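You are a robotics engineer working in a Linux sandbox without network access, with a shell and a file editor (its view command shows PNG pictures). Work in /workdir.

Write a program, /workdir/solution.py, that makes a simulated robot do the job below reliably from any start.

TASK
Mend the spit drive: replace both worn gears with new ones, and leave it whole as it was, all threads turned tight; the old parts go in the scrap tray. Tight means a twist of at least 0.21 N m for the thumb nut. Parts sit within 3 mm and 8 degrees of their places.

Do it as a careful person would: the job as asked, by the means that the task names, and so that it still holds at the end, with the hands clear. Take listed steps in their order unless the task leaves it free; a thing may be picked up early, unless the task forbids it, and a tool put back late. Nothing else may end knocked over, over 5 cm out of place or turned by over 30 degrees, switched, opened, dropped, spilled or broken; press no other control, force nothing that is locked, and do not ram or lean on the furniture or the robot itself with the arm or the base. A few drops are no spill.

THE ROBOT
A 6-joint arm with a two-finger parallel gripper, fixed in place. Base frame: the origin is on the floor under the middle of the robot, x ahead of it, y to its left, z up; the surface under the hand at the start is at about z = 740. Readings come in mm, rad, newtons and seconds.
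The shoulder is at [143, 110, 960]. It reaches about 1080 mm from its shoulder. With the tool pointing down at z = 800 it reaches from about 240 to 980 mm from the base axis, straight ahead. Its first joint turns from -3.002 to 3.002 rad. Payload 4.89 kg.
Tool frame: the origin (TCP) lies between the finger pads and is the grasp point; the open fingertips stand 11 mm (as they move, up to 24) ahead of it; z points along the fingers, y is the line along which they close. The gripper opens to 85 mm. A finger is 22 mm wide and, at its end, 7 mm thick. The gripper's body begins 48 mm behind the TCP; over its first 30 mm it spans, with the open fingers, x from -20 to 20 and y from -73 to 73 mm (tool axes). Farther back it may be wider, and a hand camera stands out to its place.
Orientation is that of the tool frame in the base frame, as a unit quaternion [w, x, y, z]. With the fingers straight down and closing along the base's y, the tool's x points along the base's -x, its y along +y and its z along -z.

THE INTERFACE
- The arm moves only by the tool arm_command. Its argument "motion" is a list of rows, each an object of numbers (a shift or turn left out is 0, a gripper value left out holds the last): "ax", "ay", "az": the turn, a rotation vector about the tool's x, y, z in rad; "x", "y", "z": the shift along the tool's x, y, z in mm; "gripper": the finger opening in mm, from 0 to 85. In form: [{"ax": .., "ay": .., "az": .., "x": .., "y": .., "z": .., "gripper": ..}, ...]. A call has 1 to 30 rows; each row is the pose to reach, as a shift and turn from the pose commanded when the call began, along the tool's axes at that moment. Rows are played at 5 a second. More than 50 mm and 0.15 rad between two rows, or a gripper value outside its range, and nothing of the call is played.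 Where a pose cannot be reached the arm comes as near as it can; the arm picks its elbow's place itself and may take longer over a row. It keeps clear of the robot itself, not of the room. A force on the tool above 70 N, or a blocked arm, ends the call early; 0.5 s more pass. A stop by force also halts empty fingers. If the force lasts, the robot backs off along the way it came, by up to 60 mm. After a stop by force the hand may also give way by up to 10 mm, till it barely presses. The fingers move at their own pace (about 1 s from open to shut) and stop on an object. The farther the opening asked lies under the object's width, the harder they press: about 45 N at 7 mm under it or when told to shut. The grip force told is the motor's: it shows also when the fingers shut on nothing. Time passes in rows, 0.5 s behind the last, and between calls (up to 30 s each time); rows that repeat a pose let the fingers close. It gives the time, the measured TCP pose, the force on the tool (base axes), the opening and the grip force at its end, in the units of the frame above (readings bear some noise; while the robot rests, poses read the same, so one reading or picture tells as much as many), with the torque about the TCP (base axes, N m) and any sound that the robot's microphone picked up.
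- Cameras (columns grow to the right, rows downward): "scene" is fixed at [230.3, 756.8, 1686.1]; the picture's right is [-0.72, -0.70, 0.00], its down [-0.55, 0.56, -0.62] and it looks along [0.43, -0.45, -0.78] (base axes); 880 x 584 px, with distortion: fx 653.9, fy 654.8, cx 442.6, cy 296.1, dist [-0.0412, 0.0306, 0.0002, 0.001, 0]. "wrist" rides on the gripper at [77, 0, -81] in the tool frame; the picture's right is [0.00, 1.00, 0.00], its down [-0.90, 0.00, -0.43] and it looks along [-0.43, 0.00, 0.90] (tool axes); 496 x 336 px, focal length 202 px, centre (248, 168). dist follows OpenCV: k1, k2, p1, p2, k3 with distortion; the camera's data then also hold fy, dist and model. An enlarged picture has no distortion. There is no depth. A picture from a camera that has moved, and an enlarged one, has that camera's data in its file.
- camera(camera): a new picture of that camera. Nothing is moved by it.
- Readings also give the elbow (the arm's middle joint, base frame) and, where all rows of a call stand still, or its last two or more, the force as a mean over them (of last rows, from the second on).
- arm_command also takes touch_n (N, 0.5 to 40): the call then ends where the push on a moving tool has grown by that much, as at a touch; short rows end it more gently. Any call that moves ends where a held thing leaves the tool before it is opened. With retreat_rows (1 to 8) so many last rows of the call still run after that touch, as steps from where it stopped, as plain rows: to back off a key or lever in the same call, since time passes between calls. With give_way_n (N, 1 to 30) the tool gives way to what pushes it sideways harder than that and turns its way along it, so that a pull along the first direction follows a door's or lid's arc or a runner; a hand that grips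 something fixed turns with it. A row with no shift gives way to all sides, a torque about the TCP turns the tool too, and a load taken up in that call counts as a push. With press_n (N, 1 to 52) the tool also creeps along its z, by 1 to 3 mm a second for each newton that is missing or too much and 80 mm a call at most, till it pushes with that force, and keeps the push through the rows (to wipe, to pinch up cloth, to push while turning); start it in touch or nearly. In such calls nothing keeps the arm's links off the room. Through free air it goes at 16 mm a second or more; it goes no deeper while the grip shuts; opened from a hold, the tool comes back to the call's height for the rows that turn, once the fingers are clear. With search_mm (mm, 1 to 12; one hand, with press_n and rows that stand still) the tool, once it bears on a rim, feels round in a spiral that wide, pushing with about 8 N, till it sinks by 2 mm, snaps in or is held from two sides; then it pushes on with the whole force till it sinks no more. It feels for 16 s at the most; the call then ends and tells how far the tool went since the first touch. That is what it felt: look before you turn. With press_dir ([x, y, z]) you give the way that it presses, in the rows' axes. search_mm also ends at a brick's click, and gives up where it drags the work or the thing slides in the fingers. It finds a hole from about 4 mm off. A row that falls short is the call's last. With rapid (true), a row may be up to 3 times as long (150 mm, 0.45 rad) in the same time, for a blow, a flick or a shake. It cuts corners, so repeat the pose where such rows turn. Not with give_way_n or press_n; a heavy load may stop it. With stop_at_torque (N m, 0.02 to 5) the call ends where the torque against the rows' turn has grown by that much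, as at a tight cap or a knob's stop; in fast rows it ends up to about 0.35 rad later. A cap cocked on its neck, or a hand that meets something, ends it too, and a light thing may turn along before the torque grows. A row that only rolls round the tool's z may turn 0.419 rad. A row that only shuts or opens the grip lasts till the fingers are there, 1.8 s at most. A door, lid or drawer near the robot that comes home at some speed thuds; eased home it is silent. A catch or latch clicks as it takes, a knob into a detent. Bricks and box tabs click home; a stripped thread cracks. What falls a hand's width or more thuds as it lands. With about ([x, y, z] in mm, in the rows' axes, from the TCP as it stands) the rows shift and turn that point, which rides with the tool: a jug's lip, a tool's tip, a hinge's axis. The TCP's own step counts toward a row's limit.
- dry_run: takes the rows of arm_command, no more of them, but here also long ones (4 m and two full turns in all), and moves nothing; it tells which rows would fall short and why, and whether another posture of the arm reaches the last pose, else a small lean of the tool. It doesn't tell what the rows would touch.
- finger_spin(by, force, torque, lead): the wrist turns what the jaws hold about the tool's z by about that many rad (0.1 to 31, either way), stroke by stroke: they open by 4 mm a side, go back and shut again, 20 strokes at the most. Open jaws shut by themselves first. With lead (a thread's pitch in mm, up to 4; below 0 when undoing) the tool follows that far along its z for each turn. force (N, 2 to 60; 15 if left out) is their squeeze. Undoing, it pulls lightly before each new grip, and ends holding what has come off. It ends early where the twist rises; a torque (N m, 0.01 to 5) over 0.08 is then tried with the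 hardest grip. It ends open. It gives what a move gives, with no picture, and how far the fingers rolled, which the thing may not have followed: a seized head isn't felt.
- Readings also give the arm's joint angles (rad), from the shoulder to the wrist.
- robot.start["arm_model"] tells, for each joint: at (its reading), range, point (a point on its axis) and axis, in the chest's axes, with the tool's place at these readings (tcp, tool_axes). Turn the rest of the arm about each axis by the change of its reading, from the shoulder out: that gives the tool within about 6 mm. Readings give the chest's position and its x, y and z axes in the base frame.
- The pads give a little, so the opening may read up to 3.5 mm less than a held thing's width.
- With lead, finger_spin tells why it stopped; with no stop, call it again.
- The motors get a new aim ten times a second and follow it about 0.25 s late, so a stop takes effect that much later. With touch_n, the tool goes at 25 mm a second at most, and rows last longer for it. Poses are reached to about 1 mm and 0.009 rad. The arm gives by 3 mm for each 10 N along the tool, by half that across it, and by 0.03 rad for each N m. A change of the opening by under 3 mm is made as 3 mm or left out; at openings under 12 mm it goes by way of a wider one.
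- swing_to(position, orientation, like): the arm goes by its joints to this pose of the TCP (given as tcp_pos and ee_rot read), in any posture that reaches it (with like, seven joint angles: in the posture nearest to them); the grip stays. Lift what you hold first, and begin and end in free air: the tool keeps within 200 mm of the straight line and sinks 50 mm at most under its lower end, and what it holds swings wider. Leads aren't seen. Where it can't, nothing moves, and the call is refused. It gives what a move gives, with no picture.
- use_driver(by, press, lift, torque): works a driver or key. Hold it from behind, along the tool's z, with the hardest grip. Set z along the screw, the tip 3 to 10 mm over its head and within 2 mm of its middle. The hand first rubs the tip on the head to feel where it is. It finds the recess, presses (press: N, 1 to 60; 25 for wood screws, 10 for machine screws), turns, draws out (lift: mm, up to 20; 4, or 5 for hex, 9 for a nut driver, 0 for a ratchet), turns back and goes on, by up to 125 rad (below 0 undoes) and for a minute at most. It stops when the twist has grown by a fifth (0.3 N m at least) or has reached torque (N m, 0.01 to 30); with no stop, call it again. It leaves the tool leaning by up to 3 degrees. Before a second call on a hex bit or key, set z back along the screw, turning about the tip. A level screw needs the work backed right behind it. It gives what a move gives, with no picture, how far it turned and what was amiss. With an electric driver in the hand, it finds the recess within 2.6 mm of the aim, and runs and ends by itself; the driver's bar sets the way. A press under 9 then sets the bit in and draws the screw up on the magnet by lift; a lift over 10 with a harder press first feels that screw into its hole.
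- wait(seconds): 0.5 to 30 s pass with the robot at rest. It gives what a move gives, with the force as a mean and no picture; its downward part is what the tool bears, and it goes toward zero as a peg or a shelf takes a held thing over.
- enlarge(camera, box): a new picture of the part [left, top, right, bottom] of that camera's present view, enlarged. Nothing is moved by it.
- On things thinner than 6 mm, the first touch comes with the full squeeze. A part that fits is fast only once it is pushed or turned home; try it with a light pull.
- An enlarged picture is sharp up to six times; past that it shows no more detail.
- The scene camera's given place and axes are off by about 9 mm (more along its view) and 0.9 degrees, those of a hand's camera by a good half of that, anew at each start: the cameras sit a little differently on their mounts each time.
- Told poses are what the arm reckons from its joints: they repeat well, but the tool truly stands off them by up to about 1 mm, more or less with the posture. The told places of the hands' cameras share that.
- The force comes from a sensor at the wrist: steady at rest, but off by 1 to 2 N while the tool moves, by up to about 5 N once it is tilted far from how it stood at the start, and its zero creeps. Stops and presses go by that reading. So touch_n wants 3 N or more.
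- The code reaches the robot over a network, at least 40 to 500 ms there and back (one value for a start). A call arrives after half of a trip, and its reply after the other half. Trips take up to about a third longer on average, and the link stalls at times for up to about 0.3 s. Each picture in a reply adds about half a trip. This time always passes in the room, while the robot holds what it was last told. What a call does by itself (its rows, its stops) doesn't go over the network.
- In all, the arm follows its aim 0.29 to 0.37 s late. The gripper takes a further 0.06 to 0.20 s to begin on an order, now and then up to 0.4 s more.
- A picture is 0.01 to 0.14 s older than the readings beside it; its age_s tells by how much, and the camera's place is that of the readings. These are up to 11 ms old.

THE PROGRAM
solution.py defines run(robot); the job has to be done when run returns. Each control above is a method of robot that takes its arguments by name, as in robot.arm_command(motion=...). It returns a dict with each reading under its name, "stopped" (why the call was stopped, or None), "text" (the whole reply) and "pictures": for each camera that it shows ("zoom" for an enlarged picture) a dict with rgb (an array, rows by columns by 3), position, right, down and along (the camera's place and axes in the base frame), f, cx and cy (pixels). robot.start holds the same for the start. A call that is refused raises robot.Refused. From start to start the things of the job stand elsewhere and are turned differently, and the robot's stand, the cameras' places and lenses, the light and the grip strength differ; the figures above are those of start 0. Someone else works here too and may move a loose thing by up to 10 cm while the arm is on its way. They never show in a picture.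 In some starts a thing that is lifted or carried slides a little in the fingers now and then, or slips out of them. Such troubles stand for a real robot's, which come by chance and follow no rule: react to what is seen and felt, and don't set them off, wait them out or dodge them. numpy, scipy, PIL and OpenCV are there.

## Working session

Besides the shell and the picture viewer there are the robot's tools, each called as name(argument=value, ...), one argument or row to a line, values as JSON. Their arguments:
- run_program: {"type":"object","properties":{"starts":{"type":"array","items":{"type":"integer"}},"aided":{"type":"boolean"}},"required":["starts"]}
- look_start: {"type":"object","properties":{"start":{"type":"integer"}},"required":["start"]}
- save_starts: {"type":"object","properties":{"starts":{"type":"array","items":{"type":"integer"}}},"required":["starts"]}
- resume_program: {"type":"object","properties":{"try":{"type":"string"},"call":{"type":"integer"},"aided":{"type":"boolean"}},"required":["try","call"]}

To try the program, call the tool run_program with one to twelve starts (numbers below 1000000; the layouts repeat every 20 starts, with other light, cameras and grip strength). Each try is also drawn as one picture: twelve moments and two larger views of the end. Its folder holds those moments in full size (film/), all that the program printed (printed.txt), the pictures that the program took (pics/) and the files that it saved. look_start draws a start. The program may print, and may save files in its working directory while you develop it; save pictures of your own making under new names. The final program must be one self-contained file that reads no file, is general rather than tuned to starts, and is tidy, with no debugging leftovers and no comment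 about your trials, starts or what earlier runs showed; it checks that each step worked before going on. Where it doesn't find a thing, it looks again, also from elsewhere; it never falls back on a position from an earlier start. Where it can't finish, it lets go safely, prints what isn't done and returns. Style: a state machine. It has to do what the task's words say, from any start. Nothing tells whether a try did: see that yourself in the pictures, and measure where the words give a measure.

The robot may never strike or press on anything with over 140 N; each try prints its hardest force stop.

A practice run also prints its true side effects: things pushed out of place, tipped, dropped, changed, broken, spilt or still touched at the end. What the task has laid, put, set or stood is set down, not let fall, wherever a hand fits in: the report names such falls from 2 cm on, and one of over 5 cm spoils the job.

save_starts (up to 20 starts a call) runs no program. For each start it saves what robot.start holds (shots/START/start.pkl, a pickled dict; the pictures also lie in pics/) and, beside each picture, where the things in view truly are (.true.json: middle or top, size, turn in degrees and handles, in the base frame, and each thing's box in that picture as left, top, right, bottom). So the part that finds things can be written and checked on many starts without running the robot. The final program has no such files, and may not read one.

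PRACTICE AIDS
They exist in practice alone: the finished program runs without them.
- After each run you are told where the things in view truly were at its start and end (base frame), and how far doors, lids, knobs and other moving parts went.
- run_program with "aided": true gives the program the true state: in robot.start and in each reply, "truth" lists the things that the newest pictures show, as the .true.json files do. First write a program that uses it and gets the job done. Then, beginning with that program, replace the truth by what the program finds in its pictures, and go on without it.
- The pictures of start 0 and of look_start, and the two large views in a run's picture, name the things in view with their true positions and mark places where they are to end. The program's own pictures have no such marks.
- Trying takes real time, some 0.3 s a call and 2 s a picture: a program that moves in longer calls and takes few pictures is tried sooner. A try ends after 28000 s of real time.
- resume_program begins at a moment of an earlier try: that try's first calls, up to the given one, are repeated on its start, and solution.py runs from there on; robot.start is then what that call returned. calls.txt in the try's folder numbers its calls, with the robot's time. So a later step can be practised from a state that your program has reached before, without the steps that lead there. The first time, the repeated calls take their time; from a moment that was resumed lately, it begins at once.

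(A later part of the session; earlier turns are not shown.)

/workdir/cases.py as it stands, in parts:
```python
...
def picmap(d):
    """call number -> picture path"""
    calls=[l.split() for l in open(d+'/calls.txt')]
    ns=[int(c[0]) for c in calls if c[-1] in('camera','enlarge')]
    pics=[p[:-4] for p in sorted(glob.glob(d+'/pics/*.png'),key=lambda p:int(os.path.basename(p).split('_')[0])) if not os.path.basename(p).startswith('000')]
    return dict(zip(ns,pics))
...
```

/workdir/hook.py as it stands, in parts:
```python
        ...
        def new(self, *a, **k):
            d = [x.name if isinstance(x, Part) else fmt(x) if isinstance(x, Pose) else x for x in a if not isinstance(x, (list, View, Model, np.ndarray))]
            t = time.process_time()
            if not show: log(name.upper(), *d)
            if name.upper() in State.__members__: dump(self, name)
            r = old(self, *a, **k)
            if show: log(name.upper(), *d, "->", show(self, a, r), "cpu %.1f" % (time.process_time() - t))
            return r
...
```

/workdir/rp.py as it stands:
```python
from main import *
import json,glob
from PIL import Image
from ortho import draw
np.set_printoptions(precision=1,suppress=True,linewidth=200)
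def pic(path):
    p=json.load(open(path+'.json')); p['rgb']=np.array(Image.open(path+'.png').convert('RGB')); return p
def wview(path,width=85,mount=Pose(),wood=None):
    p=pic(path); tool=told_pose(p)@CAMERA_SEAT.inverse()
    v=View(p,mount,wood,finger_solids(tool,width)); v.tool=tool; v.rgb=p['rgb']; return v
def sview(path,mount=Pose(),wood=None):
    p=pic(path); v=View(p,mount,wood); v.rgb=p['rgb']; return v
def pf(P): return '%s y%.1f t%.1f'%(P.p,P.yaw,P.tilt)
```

```bash
cd /workdir; cat src/g_job.py; cat hook.py; cat exp5.py; cat cfg.py; cat lg.sh; ls runs runs/*025* | head -60
```

```text
# ---------------------------------------------------------------------------- the job

class State(Enum):
    FIND_DRIVE = "find the drive"
    MEASURE_DRIVE = "measure the drive"
    TAKE_STOCK = "find the new gears and the tray"
    PULL_CRANK = "pull the crank"
    UNDO_NUT = "undo the thumb nuts"
    LIFT_COVER = "lift the cover"
    SCRAP_GEAR = "put the worn gears in the tray"
    FIT_GEAR = "fit the new gears"
    FIT_COVER = "put the cover back"
    FIT_NUT = "tighten the thumb nuts"
    FIT_CRANK = "push the crank home"
    CHECK = "check the work"
    DONE = "done"


TRIES = 8               # setbacks that one state may meet before the job is given up
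STEPS = 70              # states that may be begun in all


class Job(Worker):
    """The state machine. Each state is a method that gives the next one, and can be begun afresh after a setback."""

    def run(self):
        state, setbacks = State.FIND_DRIVE, 0
        for _ in range(STEPS):
            try:
                for part in self.parts():
                    if part.lost:
                        self.locate(part)
                state, setbacks = getattr(self, state.name.lower())(), 0
            except (Setback, self.robot.Refused) as why:
                print(f"Setback while trying to {state.value}: {why}")
                self.recover()
                setbacks += 1
            if state is State.DONE or setbacks >= TRIES:
                break
        self.stand_back()
        undone = [part.name for part in self.parts() if not part.done]
        print("The spit drive is mended." if state is State.DONE else
              f"Not done: could not {state.value}. Not in its final place: {', '.join(undone) or 'everything'}.")

    def find_drive(self):
        ahead = at(*self.arm.shoulder[:2], self.table) @ at(450)
        for bearing in (None, -40, 0, 40):
            if bearing is not None:
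                self.arm.move(hand_at((at(*self.arm.shoulder[:2], yaw=bearing))((450, 0, self.table + 340)), bearing))
            self.views = [self.eyes.scene()]
            drive = sight_drive(self.views[0], ahead, 1000) or sight_drive(self.eyes.wrist(), ahead, 1000)
            if drive:
                self.set_drive(drive)
                return State.MEASURE_DRIVE
        raise Setback("no picture shows it")

    def measure_drive(self):
        """Calibrates both cameras on the drive, and the table's height by a touch on the cover."""
        overviews = [self.overview(*place) for place in LOOKOUTS[:2]]
        self.eyes.woods["wrist"] = overviews[0].wood
        drive = sight_drive(overviews[1], self.drive, 60) or sight_drive(overviews[0], self.drive, 60)
        if drive is None:
            raise Setback("the hand's camera does not show it")
        self.set_drive(drive)
        scene, close = self.eyes.scene(), []
        for turn in (80, -80, 0):
            self.arm.move(hand_at(self.drive((SPITS[1], 0, 140)), self.arm.facing + turn))
            close.append(self.eyes.wrist(self.drive((SPITS[1], 0, 45)), 95))
        touch = hand_at(self.drive((PINS[1], 0, NUT_SEAT + fingertip(0))), self.arm.facing)
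        self.arm.move(touch.shifted(z=60), touch.shifted(z=14), opening=0)
        if not self.arm.feel(touch.shifted(z=-12), 4, slow=26):
            raise Setback("the fingers did not meet the cover")
        self.table += self.arm.tool.p[2] - touch.p[2]
        self.arm.move(touch.shifted(z=90))
        self.eyes.mounts["wrist"], drive = calibrate(close + overviews, self.drive.at_height(self.table))
        self.set_drive(drive)
        self.align_scene(self.views + [scene])
        self.views += [scene] + overviews
        return State.TAKE_STOCK

    def take_stock(self):
        def fitted(name, model, x, z, yaw=0):
            return Part(name, model, self.drive @ at(x, 0, z, yaw), seat=self.drive @ at(x, 0, z, yaw))

        for place in (None,) + LOOKOUTS[2:]:
            if place:
                self.views += [self.overview(*place), self.eyes.scene()]
            self.leaflet = self.leaflet or self.sight_leaflet()
            self.tray = self.tray or next(iter(self.on_table(self.views[-2:] if place else self.views, TRAY, 5, 0.55)), None)
            if self.tray and self.leaflet:
                break
        if not self.tray:
            raise Setback("no picture shows the tray")
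        self.worn = [fitted("worn gear", WORN_GEAR, x, GEAR_SEAT, 15) for x in PINS]
        self.nuts = [fitted("thumb nut", NUT, x, NUT_SEAT) for x in STUDS]
        self.cover = fitted("cover", COVER, 0, COVER_SEAT)
        self.crank = fitted("crank", CRANK, CRANK_SHAFT, CRANK_SEAT)
        for view in self.views:
            seen = sightings(view, CRANK, self.crank.pose, 3, 1.5, keep=1)
            if view.tool and seen and seen[0].good(0.4):
                self.crank.pose = self.crank.seat = at(*self.crank.seat.p, seen[0].pose.yaw)
        self.new = [Part("new gear", NEW_GEAR, pose, off=True) for pose in self.on_table(self.views, NEW_GEAR, 3, 0.5)[:2]]
        while len(self.new) < 2:
            gear = Part("new gear", NEW_GEAR, self.front, off=True)
            self.hunt(gear)
            self.new.append(gear)
        self.new.sort(key=lambda gear: apart(gear.pose, self.drive))
        return State.PULL_CRANK

    def pull_crank(self):
        crank = self.crank
        self.locate(crank)
        if self.mounted(crank):
            if not crank.off:
                crank.seat = at(*crank.seat.p, crank.pose.yaw)
            self.grasp(crank)
            self.lift(crank, 45)
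            self.park(crank)
        return State.UNDO_NUT

    def undo_nut(self):
        nut = next(nut for nut in self.nuts if not nut.aside)
        self.locate(nut)
        if self.mounted(nut):
            if not nut.off:
                nut.seat = nut.pose
            self.unscrew(nut)
            self.lift(nut, 28)
            self.park(nut)
        nut.aside = True
        return State.LIFT_COVER if all(nut.aside for nut in self.nuts) else State.UNDO_NUT

    def lift_cover(self):
        self.locate(self.cover)
        if self.mounted(self.cover):
            self.grasp(self.cover)
            self.lift(self.cover, 40)
            self.park(self.cover)
        return State.SCRAP_GEAR

    def scrap_gear(self):
        gear = next(gear for gear in self.worn if not gear.done)
        self.locate(gear)
        if not self.in_tray(gear):
            square = None
            if not gear.off:
                gear.seat = gear.pose
                square = self.arm.facing + wrap(gear.pose.yaw - self.drive.yaw - 15, 30) - 7.5
            self.grasp(gear, self.plan_grip(gear, square))
            self.lift(gear, 66 if self.mounted(gear) else 30)
            self.put_in_tray(gear)
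        gear.done = True
        return State.CHECK if self.cover.done else State.FIT_GEAR

    def fit_gear(self):
        gear, pin = next((new, worn.seat) for new, worn in zip(self.new, self.worn) if not new.done)
        gear.seat = pin
        if not self.seated(gear):
            phase = self.meshing_phase(pin)
            self.locate(gear)
            self.fetch(gear)
            self.insert(gear, at(*pin.p, phase), 58, force=12)
            self.let_go(gear)
        self.confirm_seated(gear)
        gear.done = True
        return State.FIT_COVER if all(gear.done for gear in self.new) else State.SCRAP_GEAR

    def fit_cover(self):
        cover = self.cover
        self.locate(cover)
        if not self.seated(cover):
            self.fetch(cover)
            self.insert(cover, cover.seat, 40, force=12)
            self.let_go(cover)
            self.confirm_seated(cover)
        cover.done = True
        return State.FIT_NUT

    def fit_nut(self):
        nut = next(nut for nut in self.nuts if not nut.done)
        self.locate(nut)
        if not self.mounted(nut):
            self.fetch(nut)
            self.insert(nut, nut.seat.shifted(z=THREAD_START - NUT_SEAT), 28, force=8, short=4)
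            nut.pose, self.held = nut.seat, None
        self.screw_on(nut)
        self.confirm_seated(nut)
        nut.done = True
        return State.FIT_CRANK if all(nut.done for nut in self.nuts) else State.FIT_NUT

    def fit_crank(self):
        crank = self.crank
        self.locate(crank)
        if not self.mounted(crank) or abs(wrap(crank.pose.yaw - crank.seat.yaw)) > 5:
            self.fetch(crank)
            self.insert(crank, crank.seat, 30, force=12, short=4)
            self.let_go(crank)
        self.press_home(crank)
        self.confirm_seated(crank)
        crank.done = True
        return State.CHECK

    def check(self):
        self.sight_tray()
        for gear in self.worn:
            seen = self.inspect(gear, 20) or self.examine(gear, gear.pose(WORN_GEAR.heart))
            gear.lost, gear.done = not seen, seen and self.in_tray(gear)
        return State.DONE if all(gear.done for gear in self.worn) else State.SCRAP_GEAR


def run(robot):
    Job(robot).run()


# ======================= development logging =======================
def _install():
    import time, traceback, builtins, pickle
    np.set_printoptions(precision=1, suppress=True, linewidth=200)
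    G = globals()
    f = open("log.txt", "w")
    S = {"clock": 0, "truth": [], "job": None, "n": 0, "depth": 0}
    def log(*a): builtins.print("%6.1f #%d" % (S["clock"], S["n"]), *a, file=f, flush=True)
    G["log"] = log; G["_S"] = S
    def say(*a): log("PRINT", *a); builtins.print("%.0f" % S["clock"], *a)
    G["print"] = say
    def fmt(P):
        if P is None: return "None"
        j = S["job"]; L = j.drive.inverse() @ P if j and j.drive else P
        return "%s y%.1f t%.1f" % (L.p, L.yaw, L.tilt)
    G["fmt"] = fmt
    class Spy:
        def __init__(s, r): s.r = r; s.start = r.start; s.Refused = r.Refused
        def __getattr__(s, name):
            def call(**k):
                r = getattr(s.r, name)(**k); S["n"] += 1
                S["clock"] = r.get("clock", S["clock"])
                if r.get("truth"): S["truth"] = r["truth"]
                if "tcp_pos" in r:
                    extra = [l[:110] for l in r["text"].split("\n") if not l.startswith(("clock", "tcp_pos", "ee_rot", "wrist_force", "moment", "grip_", "joint", "elbow", "chest", "mean", "stops so"))]
                    j = S["job"]; P = Pose(r["tcp_pos"], Rotation.from_quat(np.roll(r["ee_rot"], -1)).as_matrix())
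                    if name != "camera":
                        log("   .", name[:6], len(k.get("motion", [])), {a: b for a, b in k.items() if a != "motion"} or "", fmt(P @ DOWN), "F", r["wrist_force"], "Mz", r["moment"][2], "w", r["grip_width"], extra or "")
                return r
            return call
    def dump(j, name):
        strip = lambda o, *ks: {k: v for k, v in vars(o).items() if k not in ks}
        flat = lambda x: {"__": type(x).__name__, **{k: flat(v) for k, v in vars(x).items() if k != "model"}} if isinstance(x, (Pose, Part)) else [flat(v) for v in x] if isinstance(x, list) else {k: flat(v) for k, v in x.items()} if isinstance(x, dict) else x
        pickle.dump(flat({"state": name, "job": strip(j, "robot", "arm", "eyes", "views", "blocked", "chance"), "arm": strip(j.arm, "robot"), "eyes": strip(j.eyes, "robot", "arm")}), open("state_%03d.pkl" % S["n"], "wb"))
    def wrapm(cls, name, show=None):
        old = getattr(cls, name)
        def new(self, *a, **k):
            d = [x.name if isinstance(x, Part) else fmt(x) if isinstance(x, Pose) else x for x in a if not isinstance(x, (list, View, Model, np.ndarray))]
            t = time.process_time()
            if not show: log(name.upper(), *d)
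            if name.upper() in State.__members__: dump(self, name)
            r = old(self, *a, **k)
            if show: log(name.upper(), *d, "->", show(self, a, r), "cpu %.1f" % (time.process_time() - t))
            return r
        setattr(cls, name, new)
    names = {"new gear": "idler gear", "cover": "drive cover", "crank": "hand crank"}
    def true(part, P):
        c = [t for t in S["truth"] if t["name"] == names.get(part.name, part.name) and "centre" in t]
        if not c: return ""
        t = min(c, key=lambda t: np.linalg.norm(np.array(t["centre"][:2]) - P.p[:2]))
        return "| true " + fmt(at(*t["centre"][:2], t["foot_top_z"][0], t["yaw"])) + " tilt %s" % t["tilt"]
    for n in [s.name.lower() for s in State if s is not State.DONE] + "hunt park insert unscrew screw_on press_home recover turn_spit grasp set_upright".split():
        if hasattr(Job, n): wrapm(Job, n)
    wrapm(Job, "inspect", lambda j, a, r: "%s %s %s" % (r, fmt(a[0].pose), true(a[0], a[0].pose)))
    wrapm(Job, "sight_held", lambda j, a, r: "%s rel %s %s" % (fmt(j.arm.tool @ a[0].grip), a[0].grip.p, true(a[0], j.arm.tool @ a[0].grip)))
    wrapm(Job, "examine", lambda j, a, r: "at %s %s %s %s" % (j.drive.inverse()(a[1]), r, fmt(a[0].pose), true(a[0], a[0].pose)))
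    wrapm(Job, "spots", lambda j, a, r: [j.drive.inverse()(p) for p in r])
    def euler(j, T): return Rotation.from_matrix((j.front.inverse() @ T @ DOWN).R).as_euler("ZYX", degrees=True) * (1, -1, 1) - (90, 0, 0)
    wrapm(Job, "plan_rescue", lambda j, a, r: "%s w %s euler %s room %.1f" % (fmt(r[0] @ DOWN), r[1], euler(j, r[0]), j.room(r[0], r[1] + TIGHT_PLAY, j.obstacles(a[0], True) + [j.table_top()], True)))
    olda = G["fit_anyhow"]
    def anyhow(*a):
        r = olda(*a); log("      anyhow fit %.2f shown %.2f" % (r.fit, r.shown), fmt(r.pose)); return r
    G["fit_anyhow"] = anyhow
    oldd = G["distinct"]
    def dist(*a):
        r = oldd(*a); log("      guesses", [(round(float(s.fit), 2), round(float(s.pose.tilt))) for s in r]); return r
    G["distinct"] = dist
    wrapm(Job, "meshing_phase", lambda j, a, r: r - j.drive.yaw)
    wrapm(Job, "free_spot", lambda j, a, r: fmt(r))
    wrapm(Job, "sight_leaflet", lambda j, a, r: fmt(r))
    wrapm(Job, "sight_tray", lambda j, a, r: fmt(j.tray))
    wrapm(Job, "on_table", lambda j, a, r: [fmt(p) for p in r])
    wrapm(Job, "align_scene", lambda j, a, r: "drive %s %.2f table %.2f mount %s slack %s" % (j.drive.p, j.drive.yaw, j.table, j.eyes.mounts["wrist"].p, j.eyes.slack))
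    olds = G["sightings"]
    def sight(view, model, around, span, *a, **k):
        r = olds(view, model, around, span, *a, **k)
        if span < 25: log("      fits", [(round(float(s.fit), 2), round(float(s.shown), 2)) for s in r])
        return r
    G["sightings"] = sight
    return Spy, S, log


def run(robot):
    import traceback, pickle
    Spy, S, log = _install()
    job = S["job"] = Job(Spy(robot))
    try:
        job.run()
        if "extra" in globals(): extra(job)
    except Exception:
        print(traceback.format_exc()[-900:])


def _exp():
    import random, os
    plan = {"left": COUNT, "armed": None}
    random.seed(os.urandom(8))
    def drop(j):
        log("DROP", j.held.name, fmt(j.arm.aim @ j.held.grip)); plan["armed"] = None; plan["left"] -= 1
        j.arm.grip(j.held.width + 8); j.arm.grip(0)
        raise Setback("injected slip of the " + j.held.name)
    oldl, oldt = Job.lift, Job.travel
    def lift(j, part, height):
        plan["armed"] = None
        if not plan.get("busy") and part.name in KINDS and plan["left"] > 0 and random.random() < CHANCE and plan.get(id(part), 0) < 2:
            plan["armed"] = "lift" if j.mounted(part) and random.random() < 0.3 else "carry"; plan[id(part)] = plan.get(id(part), 0) + 1
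        if plan["armed"] == "lift":
            oldl(j, part, height * random.uniform(0.3, 1)); drop(j)
        oldl(j, part, height)
    def travel(j, target, opening=None):
        if j.held and plan.get("armed"):
            route = j.plan_way(target, j.arm.width)
            poses = [p for leg in zip((j.arm.aim,) + route, route) for p in j.arm.between(*leg, 15)]
            at_ = [j.drive.inverse()((p @ j.held.grip).p) for p in poses]
            over = [i for i, p in enumerate(at_) if abs(p[0]) < 175 and abs(p[1]) < 45]
            i = random.choice(over if over and random.random() < 0.85 else range(len(poses)))
            j.arm.follow(poses[:i + 1]); drop(j)
        oldt(j, target, opening)
    olds = Job.set_upright
    def upright(j, part):
        plan["busy"] = True
        try: olds(j, part)
        finally: plan["busy"] = False
    Job.lift, Job.travel, Job.set_upright = lift, travel, upright
_exp()

COUNT, KINDS, CHANCE = 3, ("crank", "cover", "thumb nut"), 0.45
#!/bin/bash
# lg.sh run start from to [all]
f=runs/$1_start$2/log.txt
awk -v a=$3 -v b=$4 '$1+0>=a && $1+0<=b' $f | { if [ -n "$5" ]; then cat; else grep -v "   \. \|fits \|ON_TABLE\|FREE_SPOT\|RECOVER\|SET_UPRIGHT\|^ *[0-9.]* #[0-9]* HUNT\|GRASP"; fi; } | sed 's/array(//g; s/ cpu [0-9.]*//; s/  */ /g; s/Setback while trying to //' | cut -c1-${W:-190}
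runs:
002_start4
003_start4
004_start4
005_start4
006_start4
007_start4
008_start4
009_start4
010_start4
011_start4
012_start4
013_start0
013_start1
013_start2
013_start3
014_start1
014_start11
014_start12
014_start15
014_start17
014_start18
014_start19
014_start2
014_start3
014_start5
014_start6
014_start8
015_start0
015_start2
015_start4
015_start5
015_start6
015_start8
016_start1
016_start10
016_start11
016_start12
016_start13
016_start3
016_start7
016_start9
017_start14
017_start15
017_start16
018_start1
018_start10
018_start11
018_start12
018_start13
018_start14
018_start15
018_start2
018_start3
018_start6
018_start7
018_start9
019_start1
019_start10
019_start11
```

```bash
cd /workdir; ls runs | tail -12; ls runs/025_start81 | head; ls runs/025_start81/pics | wc -l; ./lg.sh 025 81 380 700 | head -70
```

```text
024_start75
024_start77
025_start80
025_start81
025_start82
025_start83
025_start84
025_start85
025_start86
025_start87
025_start93
025_start96
calls.txt
film
film.png
log.txt
pics
printed.txt
solution.py
state_000.pkl
state_001.pkl
state_015.pkl
228
 381.9 #148 guesses [(0.97, 0), (0.59, 180), (0.62, 27), (0.59, 44), (0.42, 164), (0.4, 145)]
 386.3 #150 anyhow fit 0.98 shown 0.54 [-357.9 -59.6 -0.7] y-126.3 t0.1
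 386.3 #150 EXAMINE thumb nut -> at [-357.5 -59.6 12. ] True [-357.9 -59.6 0. ] y-126.3 t0.1 | true [-357.4 -59.4 1.7] y23.9 t0.0 tilt 0
 392.8 #152 INSPECT thumb nut -> True [-357.9 -59.9 0. ] y-126.4 t0.0 | true [-357.4 -59.4 1.7] y23.9 t0.0 tilt 0
 392.8 #152 UNDO_NUT
 394.2 #154 INSPECT thumb nut -> True [-358. -59.9 0. ] y-126.5 t0.0 | true [-357.4 -59.4 1.7] y23.9 t0.0 tilt 0
 394.2 #154 LIFT_COVER
 398.3 #156 INSPECT cover -> True [ 0.2 -0.3 34. ] y0.0 t0.0 | true [ 0.7 0.1 35.7] y-0.1 t0.0 tilt 0
 405.9 #160 PARK cover
 407.2 #162 DROP cover [ 5.1 -14.4 74. ] y0.0 t0.0
 409.6 #164 PRINT lift the cover: injected slip of the cover
 414.4 #168 SPOTS cover -> [[ 18.6, -72.1, 10. ])]
 416.6 #170 guesses [(1.0, 76), (1.0, 96), (0.22, 32), (0.2, 20)]
 416.6 #170 EXAMINE cover -> at [ 18.6 -72.1 10. ] False [ 5.1 -14.4 74. ] y0.0 t0.0 | true [ 6.6 -82.9 1.7] y-0.1 t0.0 tilt 0
 418.1 #172 guesses [(1.0, 76), (1.0, 96), (0.26, 18), (0.2, 32)]
 418.1 #172 EXAMINE cover -> at [ 18.6 -72.1 10. ] False [ 5.1 -14.4 74. ] y0.0 t0.0 | true [ 6.6 -82.9 1.7] y-0.1 t0.0 tilt 0
 420.9 #174 SPOTS cover -> [[ 11.3, -71.2, 10. ])]
 423.9 #176 guesses [(1.0, 77), (1.0, 96), (0.22, 20), (0.2, 31)]
 423.9 #176 EXAMINE cover -> at [ 11.3 -71.2 10. ] False [ 5.1 -14.4 74. ] y0.0 t0.0 | true [ 6.6 -82.9 1.7] y-0.1 t0.0 tilt 0
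 426.1 #178 SPOTS cover -> [[ 11. , -70.3, 10. ])]
 428.9 #180 SPOTS cover -> [[ 11.4, -75.1, 10. ])]
 432.5 #182 SPOTS cover -> [[-11.6, -71.6, 10. ])]
 436.1 #184 guesses [(1.0, 76), (1.0, 98), (0.2, 25), (0.18, 24)]
 436.1 #184 EXAMINE cover -> at [-11.6 -71.6 10. ] False [ 5.1 -14.4 74. ] y0.0 t0.0 | true [ 6.6 -82.9 1.7] y-0.1 t0.0 tilt 0
 437.6 #186 guesses [(1.0, 76), (1.0, 97), (0.22, 22), (0.21, 25)]
 437.6 #186 EXAMINE cover -> at [-11.6 -71.6 10. ] False [ 5.1 -14.4 74. ] y0.0 t0.0 | true [ 6.6 -82.9 1.7] y-0.1 t0.0 tilt 0
 440.9 #188 SPOTS cover -> [[ 23.8, -68.9, 10. ])]
 444.8 #190 SPOTS cover -> [[ 13. , -70.8, 10. ])]
 444.8 #190 PRINT lift the cover: the cover is nowhere to be seen
 449.0 #193 SPOTS cover -> [[ 18.9, -71.8, 10. ])]
 451.2 #195 guesses [(1.0, 77), (1.0, 96), (0.21, 32), (0.19, 22)]
 451.2 #195 EXAMINE cover -> at [ 18.9 -71.8 10. ] False [ 5.1 -14.4 74. ] y0.0 t0.0 | true [ 6.6 -82.9 1.7] y-0.1 t0.0 tilt 0
 452.7 #197 guesses [(1.0, 76), (1.0, 96), (0.25, 19), (0.22, 32)]
 452.7 #197 EXAMINE cover -> at [ 18.9 -71.8 10. ] False [ 5.1 -14.4 74. ] y0.0 t0.0 | true [ 6.6 -82.9 1.7] y-0.1 t0.0 tilt 0
 455.6 #199 SPOTS cover -> [[ 15.7, -71.6, 10. ])]
 458.5 #201 guesses [(1.0, 77), (1.0, 96), (0.2, 20), (0.18, 32)]
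 458.5 #201 EXAMINE cover -> at [ 15.7 -71.6 10. ] False [ 5.1 -14.4 74. ] y0.0 t0.0 | true [ 6.6 -82.9 1.7] y-0.1 t0.0 tilt 0
 460.8 #203 SPOTS cover -> [[ 15.7, -71.4, 10. ])]
 463.6 #205 SPOTS cover -> [[ 11.2, -75. , 10. ])]
 467.2 #207 SPOTS cover -> [[-15.7, -70. , 10. ])]
 470.8 #209 guesses [(1.0, 77), (1.0, 97), (0.21, 27), (0.2, 26)]
 470.8 #209 EXAMINE cover -> at [-15.7 -70. 10. ] False [ 5.1 -14.4 74. ] y0.0 t0.0 | true [ 6.6 -82.9 1.7] y-0.1 t0.0 tilt 0
 472.3 #211 guesses [(1.0, 76), (1.0, 97), (0.23, 26), (0.22, 26)]
 472.3 #211 EXAMINE cover -> at [-15.7 -70. 10. ] False [ 5.1 -14.4 74. ] y0.0 t0.0 | true [ 6.6 -82.9 1.7] y-0.1 t0.0 tilt 0
 475.6 #213 SPOTS cover -> [[ 23.6, -68.6, 10. ])]
 479.5 #215 SPOTS cover -> [[ 13.1, -71.5, 10. ])]
 479.5 #215 PRINT lift the cover: the cover is nowhere to be seen
 483.4 #218 SPOTS cover -> [[ 22.3, -72.1, 10. ])]
 485.6 #220 guesses [(1.0, 76), (1.0, 96), (0.28, 18), (0.18, 32)]
 485.6 #220 EXAMINE cover -> at [ 22.3 -72.1 10. ] False [ 5.1 -14.4 74. ] y0.0 t0.0 | true [ 6.6 -82.9 1.7] y-0.1 t0.0 tilt 0
 487.1 #222 guesses [(1.0, 76), (1.0, 96), (0.22, 19), (0.2, 33)]
 487.1 #222 EXAMINE cover -> at [ 22.3 -72.1 10. ] False [ 5.1 -14.4 74. ] y0.0 t0.0 | true [ 6.6 -82.9 1.7] y-0.1 t0.0 tilt 0
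 490.0 #224 SPOTS cover -> [[ 11.1, -71.1, 10. ])]
 492.9 #226 guesses [(1.0, 77), (1.0, 96), (0.22, 20), (0.21, 31)]
 492.9 #226 EXAMINE cover -> at [ 11.1 -71.1 10. ] False [ 5.1 -14.4 74. ] y0.0 t0.0 | true [ 6.6 -82.9 1.7] y-0.1 t0.0 tilt 0
 495.2 #228 SPOTS cover -> [[ 15.4, -70.7, 10. ])]
 498.0 #230 SPOTS cover -> [[ 11.4, -75.5, 10. ])]
 501.5 #232 SPOTS cover -> [[-15.7, -71.2, 10. ])]
 505.0 #234 guesses [(1.0, 77), (1.0, 97), (0.22, 26), (0.19, 26)]
 505.0 #234 EXAMINE cover -> at [-15.7 -71.2 10. ] False [ 5.1 -14.4 74. ] y0.0 t0.0 | true [ 6.6 -82.9 1.7] y-0.1 t0.0 tilt 0
 506.5 #236 guesses [(1.0, 77), (1.0, 97), (0.21, 25), (0.21, 26)]
 506.5 #236 EXAMINE cover -> at [-15.7 -71.2 10. ] False [ 5.1 -14.4 74. ] y0.0 t0.0 | true [ 6.6 -82.9 1.7] y-0.1 t0.0 tilt 0
 509.8 #238 SPOTS cover -> [[ 28. , -69.6, 10. ])]
 513.8 #240 SPOTS cover -> [[ 16.7, -71.1, 10. ])]
 513.8 #240 PRINT lift the cover: the cover is nowhere to be seen
 517.7 #243 SPOTS cover -> [[ 19.2, -68.4, 10. ])]
 519.9 #245 guesses [(1.0, 77), (1.0, 96), (0.25, 17), (0.2, 32)]
 519.9 #245 EXAMINE cover -> at [ 19.2 -68.4 10. ] False [ 5.1 -14.4 74. ] y0.0 t0.0 | true [ 6.6 -82.9 1.7] y-0.1 t0.0 tilt 0
 521.4 #247 guesses [(1.0, 78), (1.0, 96), (0.24, 20), (0.2, 32)]
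 521.4 #247 EXAMINE cover -> at [ 19.2 -68.4 10. ] False [ 5.1 -14.4 74. ] y0.0 t0.0 | true [ 6.6 -82.9 1.7] y-0.1 t0.0 tilt 0
```

```bash
cd /workdir; ./lg.sh 025 83 520 800 | head -60; cat cases.py; cat t21.py
```

```text
 532.1 #201 LIFT_COVER
 534.7 #203 INSPECT cover -> True [ 0. -0.1 34. ] y0.0 t0.0 | true [ 0.2 0.1 34.5] y0.0 t0.0 tilt 0
 544.1 #207 PARK cover
 547.0 #209 DROP cover [ 38.1 -43.9 74. ] y0.0 t0.0
 550.5 #211 PRINT lift the cover: injected slip of the cover
 556.7 #215 SPOTS cover -> [[ 89. , -52.2, 10. ])]
 559.9 #217 guesses [(1.0, 73), (1.0, 99), (0.38, 21), (0.15, 41)]
 559.9 #217 EXAMINE cover -> at [ 89. -52.2 10. ] False [ 38.1 -43.9 74. ] y0.0 t0.0 | true [ 40.3 -69.9 0.5] y9.0 t0.0 tilt 18
 562.3 #219 guesses [(1.0, 73), (1.0, 99), (0.39, 21), (0.16, 40)]
 562.3 #219 EXAMINE cover -> at [ 89. -52.2 10. ] False [ 38.1 -43.9 74. ] y0.0 t0.0 | true [ 40.3 -69.9 0.5] y9.0 t0.0 tilt 18
 566.4 #221 SPOTS cover -> [[ 31.6, -60.8, 10. ])]
 570.5 #223 guesses [(1.0, 74), (1.0, 99), (0.26, 26), (0.15, 23)]
 570.5 #223 EXAMINE cover -> at [ 31.6 -60.8 10. ] False [ 38.1 -43.9 74. ] y0.0 t0.0 | true [ 40.3 -69.9 0.5] y9.0 t0.0 tilt 18
 573.0 #225 guesses [(1.0, 74), (1.0, 99), (0.27, 26), (0.16, 22)]
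 573.0 #225 EXAMINE cover -> at [ 31.6 -60.8 10. ] False [ 38.1 -43.9 74. ] y0.0 t0.0 | true [ 40.3 -69.9 0.5] y9.0 t0.0 tilt 18
 576.2 #227 SPOTS cover -> [[ 48.4, -54.1, 10. ])]
 579.6 #229 guesses [(1.0, 74), (1.0, 98), (0.36, 23), (0.17, 33)]
 579.6 #229 EXAMINE cover -> at [ 48.4 -54.1 10. ] False [ 38.1 -43.9 74. ] y0.0 t0.0 | true [ 40.3 -69.9 0.5] y9.0 t0.0 tilt 18
 583.0 #231 SPOTS cover -> [[ 24.3, -57.9, 10. ])]
 586.9 #233 guesses [(1.0, 74), (1.0, 99), (0.35, 25), (0.17, 32)]
 586.9 #233 EXAMINE cover -> at [ 24.3 -57.9 10. ] False [ 38.1 -43.9 74. ] y0.0 t0.0 | true [ 40.3 -69.9 0.5] y9.0 t0.0 tilt 18
 590.8 #235 SPOTS cover -> [[ 30.5, -61.1, 10. ])]
 596.4 #237 SPOTS cover -> [[ 52.3, -52.8, 10. ])]
 600.9 #239 guesses [(1.0, 74), (1.0, 99), (0.35, 23), (0.17, 33)]
 600.9 #239 EXAMINE cover -> at [ 52.3 -52.8 10. ] False [ 38.1 -43.9 74. ] y0.0 t0.0 | true [ 40.3 -69.9 0.5] y9.0 t0.0 tilt 18
 603.3 #241 guesses [(1.0, 74), (1.0, 99), (0.27, 24), (0.15, 33)]
 603.3 #241 EXAMINE cover -> at [ 52.3 -52.8 10. ] False [ 38.1 -43.9 74. ] y0.0 t0.0 | true [ 40.3 -69.9 0.5] y9.0 t0.0 tilt 18
 606.3 #243 SPOTS cover -> [[ 46.7, -62. , 10. ])]
 606.3 #243 PRINT lift the cover: the cover is nowhere to be seen
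 612.1 #246 SPOTS cover -> [[ 88.3, -55.7, 10. ])]
 615.2 #248 guesses [(1.0, 72), (1.0, 100), (0.21, 25), (0.12, 36)]
 615.2 #248 EXAMINE cover -> at [ 88.3 -55.7 10. ] False [ 38.1 -43.9 74. ] y0.0 t0.0 | true [ 40.3 -69.9 0.5] y9.0 t0.0 tilt 18
 617.7 #250 guesses [(1.0, 72), (1.0, 99), (0.44, 20), (0.14, 41)]
 617.7 #250 EXAMINE cover -> at [ 88.3 -55.7 10. ] False [ 38.1 -43.9 74. ] y0.0 t0.0 | true [ 40.3 -69.9 0.5] y9.0 t0.0 tilt 18
 622.7 #252 SPOTS cover -> [[ 28.9, -60.8, 10. ]), [171.9, -18.7, 43. ])]
 627.6 #254 guesses [(1.0, 74), (1.0, 99), (0.23, 26), (0.16, 30)]
 627.6 #254 EXAMINE cover -> at [ 28.9 -60.8 10. ] False [ 38.1 -43.9 74. ] y0.0 t0.0 | true [ 40.3 -69.9 0.5] y9.0 t0.0 tilt 18
 630.1 #256 guesses [(1.0, 74), (1.0, 99), (0.28, 26), (0.15, 22)]
 630.1 #256 EXAMINE cover -> at [ 28.9 -60.8 10. ] False [ 38.1 -43.9 74. ] y0.0 t0.0 | true [ 40.3 -69.9 0.5] y9.0 t0.0 tilt 18
 633.2 #258 guesses [(1.0, 77), (1.0, 94), (0.39, 20), (0.14, 62)]
 633.2 #258 EXAMINE cover -> at [171.9 -18.7 43. ] False [ 38.1 -43.9 74. ] y0.0 t0.0 | true [ 40.3 -69.9 0.5] y9.0 t0.0 tilt 18
 636.3 #260 SPOTS cover -> [[ 56.2, -49.9, 10. ])]
 640.6 #262 guesses [(1.0, 75), (1.0, 98), (0.37, 23), (0.13, 33)]
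 640.6 #262 EXAMINE cover -> at [ 56.2 -49.9 10. ] False [ 38.1 -43.9 74. ] y0.0 t0.0 | true [ 40.3 -69.9 0.5] y9.0 t0.0 tilt 18
 643.1 #264 guesses [(1.0, 75), (1.0, 98), (0.36, 22), (0.18, 35)]
 643.1 #264 EXAMINE cover -> at [ 56.2 -49.9 10. ] False [ 38.1 -43.9 74. ] y0.0 t0.0 | true [ 40.3 -69.9 0.5] y9.0 t0.0 tilt 18
 646.5 #266 SPOTS cover -> [[ 23.8, -57.3, 10. ])]
 650.4 #268 guesses [(1.0, 75), (1.0, 98), (0.27, 24), (0.14, 24)]
 650.4 #268 EXAMINE cover -> at [ 23.8 -57.3 10. ] False [ 38.1 -43.9 74. ] y0.0 t0.0 | true [ 40.3 -69.9 0.5] y9.0 t0.0 tilt 18
 654.2 #270 SPOTS cover -> [[ 33.9, -57.3, 10. ])]
 659.9 #272 SPOTS cover -> [[ 52.8, -55.8, 10. ])]
 664.1 #274 guesses [(1.0, 74), (1.0, 99), (0.38, 21), (0.14, 32)]
 664.1 #274 EXAMINE cover -> at [ 52.8 -55.8 10. ] False [ 38.1 -43.9 74. ] y0.0 t0.0 | true [ 40.3 -69.9 0.5] y9.0 t0.0 tilt 18
 667.2 #276 SPOTS cover -> [[ 46.1, -60.8, 10. ])]
 667.2 #276 PRINT lift the cover: the cover is nowhere to be seen
 673.0 #279 SPOTS cover -> [[ 44.5, -59. , 10. ])]
 676.1 #281 guesses [(1.0, 73), (1.0, 99), (0.35, 22), (0.21, 32)]
 676.1 #281 EXAMINE cover -> at [ 44.5 -59. 10. ] False [ 38.1 -43.9 74. ] y0.0 t0.0 | true [ 40.3 -69.9 0.5] y9.0 t0.0 tilt 18
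 678.6 #283 guesses [(1.0, 74), (1.0, 99), (0.28, 25), (0.15, 33)]
 678.6 #283 EXAMINE cover -> at [ 44.5 -59. 10. ] False [ 38.1 -43.9 74. ] y0.0 t0.0 | true [ 40.3 -69.9 0.5] y9.0 t0.0 tilt 18
from offcal import *
import re
def picmap(d):
    """call number -> picture path"""
    calls=[l.split() for l in open(d+'/calls.txt')]
    ns=[int(c[0]) for c in calls if c[-1] in('camera','enlarge')]
    pics=[p[:-4] for p in sorted(glob.glob(d+'/pics/*.png'),key=lambda p:int(os.path.basename(p).split('_')[0])) if not os.path.basename(p).startswith('000')]
    return dict(zip(ns,pics))
MODEL={'crank':CRANK,'new gear':NEW_GEAR,'worn gear':WORN_GEAR,'thumb nut':NUT,'cover':COVER}
vec=lambda s:np.array([float(x) for x in s.split()])
def exams(runs):
    out=[]
    for d in sorted(sum((glob.glob('runs/%s_start*'%r) for r in runs),[])):
        pm=picmap(d); L=open(d+'/log.txt').read().split('\n')
        for i,l in enumerate(L):
            m=re.search(r'#(\d+) EXAMINE (.*?) -> at \[(.*?)\] (\w+) \[(.*?)\] y(\S+) t(\S+) \| true \[(.*?)\] y(\S+) t\S+ tilt (\d+)',l)
            if not m: continue
            n=int(m[1]); pt=vec(m[3]); tr=vec(m[8])
            if np.linalg.norm(pt[:2]-tr[:2])<45 and 'anyhow' in L[i-1]:
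                ks=sorted(k for k in pm if k<=n)[-2:]
                out.append(dict(dir=d,n=n,name=m[2],pics=[pm[k] for k in ks],pt=pt,true=tr,yaw=float(m[9]),tilt=int(m[10]),got=m[4]))
    return out
def spotcases(runs):
    out=[]
    for d in sorted(sum((glob.glob('runs/%s_start*'%r) for r in runs),[])):
        pm=picmap(d); L=open(d+'/log.txt').read().split('\n')
        for i,l in enumerate(L):
            m=re.search(r'#(\d+) SPOTS (.*?) ->',l)
            if m:
                t=next((re.search(r'true \[(.*?)\] y(\S+) t\S+ tilt (\d+)',x) for x in L[i:] if 'EXAMINE' in x and 'true' in x),None)
                first=[x for x in L[:i] if 'HUNT' in x or 'SPOTS' in x][-1]
                if t: out.append(dict(dir=d,n=int(m[1]),name=m[2],pic=pm[int(m[1])],true=vec(t[1]),tilt=int(t[3]),first='HUNT' in first))
    return out
if __name__=='__main__':
    for c in exams(['020']): print(c['dir'][-7:],c['n'],c['name'],c['pt'],c['true'],c['tilt'],c['got'],[p[-8:] for p in c['pics']])
    print([(c['dir'][-2:],c['n'],c['name'],c['tilt']) for c in spotcases(['020']) if c['first']])
# replay examine offline -> poses pickle
from t14 import *
def setup(c):
    d=c['dir']; ks=[int(p[-7:-4]) for p in sorted(glob.glob(d+'/state_*.pkl'))]
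    ki=max(i for i,x in enumerate(ks) if x<=c['n']); b,k=restore(d,ki); S=state(d,ki)['job']
    if c['name']=='worn gear': part=next((p for p,x in zip(b.worn,S['worn']) if not x['done']),b.worn[0])
    elif c['name']=='new gear': part=next((p for p,x in zip(b.new,S['new']) if not x['done']),b.new[0])
    else: part=min([p for p in b.parts() if p.name==c['name']],key=lambda p:np.linalg.norm(b.drive.inverse()(p.pose.p)[:2]-c['true'][:2]))
    return b,k,part
if __name__=='__main__':
    out=[]; seen=set()
    for c in exams(sys.argv[1:]):
        key=(c['dir'],tuple((c['true']/8).round()))
        if key in seen: continue
        seen.add(key)
        b,k,part=setup(c); part.lost=True
        vs=iter([W(p,85,*k) for p in c['pics']])
        b.look_from=lambda *a,**kw:None; b.eyes.wrist=lambda *a:next(vs)
        ok=b.examine(part,b.drive(c['pt']))
        L=b.drive.inverse()@part.pose
        print(c['dir'][-2:],c['n'],c['name'],c['got'],ok,c['true'],c['tilt'],'|',L(part.model.middle).round(1),round(L.tilt))
        if ok: out.append((c,L.p,L.R))
    pickle.dump(out,open('tumbled_%s.pkl'%sys.argv[1],'wb'))
```

```bash
cd /workdir; cat t14.py offcal.py; python3 -c "
from cases import *
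for d,ns in (('runs/025_start81',(168,170,176)),('runs/025_start83',(215,217,223))):
    pm=picmap(d)
    print([pm[n] for n in ns])
from PIL import Image
ims=[Image.open(picmap(d)[n]+'.png').resize((496,336)) for d,ns in (('runs/025_start81',(168,170,176)),('runs/025_start83',(215,217,223))) for n in ns]
M=Image.new('RGB',(496*3,336*2))
for i,im in enumerate(ims): M.paste(im,(496*(i%3),336*(i//3)))
M.save('m.png')
"
```

```text
from cases import *
import main,sys,time
main.SC=SC=[]
class R:
    def __init__(s,k): s.start=pickle.load(open('shots/%d/start.pkl'%(k%20),'rb'))
    def dry_run(s,motion): return {'text':'every row is in reach'}
def restore(d,k=-1):
    S=state(d,k); st=S['job']; m,dr,wood,slack=cal(d)
    b=Worker(R(int(d.split('start')[1]))); b.table=dr.p[2]; b.set_drive(dr)
    b.leaflet=P_(st['leaflet']) if st['leaflet'] else None; b.tray=P_(st['tray'])
    def part(x): return Part(x['name'],MODEL[x['name']],P_(x['pose']),P_(x['seat']) if x['seat'] else None,off=x['off'])
    b.cover,b.crank=part(st['cover']),part(st['crank']); b.nuts,b.worn,b.new=([part(x) for x in st[n]] for n in('nuts','worn','new'))
    pics=[p for k,p in sorted(picmap(d).items())]
    b.views=[sview(p,P_(S['eyes']['mounts']['scene']),S['eyes']['woods']['scene']) for p in pics if p.endswith('scene')][:2]+[W(p,85,m,wood,slack) for p in pics if p.endswith('wrist')][:2]
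    return b,(m,wood,slack)
if __name__=='__main__':
  last=None
  for c in spotcases(['020']):
    if not c['first']: continue
    if c['dir']!=last: b,k=restore(c['dir']); last=c['dir']
    v=W(c['pic'],85,*k); part=b.crank if c['name']=='crank' else b.new[0]
    keep=part.pose; part.pose=b.drive@at(*c['true'][:2]+(40,40)); b.crank.lost=True; SC.clear(); t=time.time()
    r=[b.drive.inverse()(p) for p in b.spots(v,part)]; part.pose=keep
    print(c['dir'][-2:],c['n'],c['name'],c['tilt'],c['true'][:2],'|',[('%.0f'%np.linalg.norm(p[:2]-c['true'][:2]),s,p[:2].round().tolist()) for p,s in zip(r,SC)],'%.1f'%(time.time()-t))
from rp import *
import pickle,os
def state(d,k=-1): return pickle.load(open(sorted(glob.glob(d+'/state_*.pkl'))[k],'rb'))
def P_(x): return Pose(x['p'],x['R'])
def cal(d,level=True):
    f=d+'/offcal.pkl'
    if level and os.path.exists(f):
        m,dr,wood,slack=pickle.load(open(f,'rb')); return Pose(*m),Pose(*dr),wood,slack
    st=state(d); drive=P_(st['job']['drive']); slack=st['eyes']['slack']
    pics=sorted(p[:-4] for p in glob.glob(d+'/pics/*.png'))
    ov=[p for p in pics[2:] if p.endswith('wrist')][:2]; cl=[p for p in pics if p.endswith('zoom')][:3]
    wood=wview(ov[0]).wood
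    views=[W(p,85,Pose(),wood,slack) for p in cl+ov]
    m,dr=calibrate(views,drive.level() if level else drive)
    fit=[round(float(refine([v],DRIVE,dr,(1e-3,0,0,0,0,0),1).fit),2) for v in views]
    print(d[-9:],'level' if level else 'tilt %.1f'%drive.tilt,'drive',dr.p,'%.2f'%dr.yaw,'mount',m.p,np.degrees(Rotation.from_matrix(m.R).as_rotvec()),fit)
    if level: pickle.dump(((m.p,m.R),(dr.p,dr.R),wood,slack),open(f,'wb'))
    return m,dr,wood,slack
def W(path,width,mount,wood,slack):
    p=pic(path); p['position']=np.array(p['position'])+slack; tool=told_pose(p)@CAMERA_SEAT.inverse()
    v=View(p,mount,wood,finger_solids(tool,width)); v.tool=tool; v.rgb=p['rgb']; return v
if __name__=='__main__':
    for d in sorted(glob.glob('runs/019_start*')):
        cal(d,False); cal(d)
['runs/025_start81/pics/200_wrist', 'runs/025_start81/pics/202_zoom', 'runs/025_start81/pics/209_zoom']
['runs/025_start83/pics/253_wrist', 'runs/025_start83/pics/255_zoom', 'runs/025_start83/pics/262_zoom']
```

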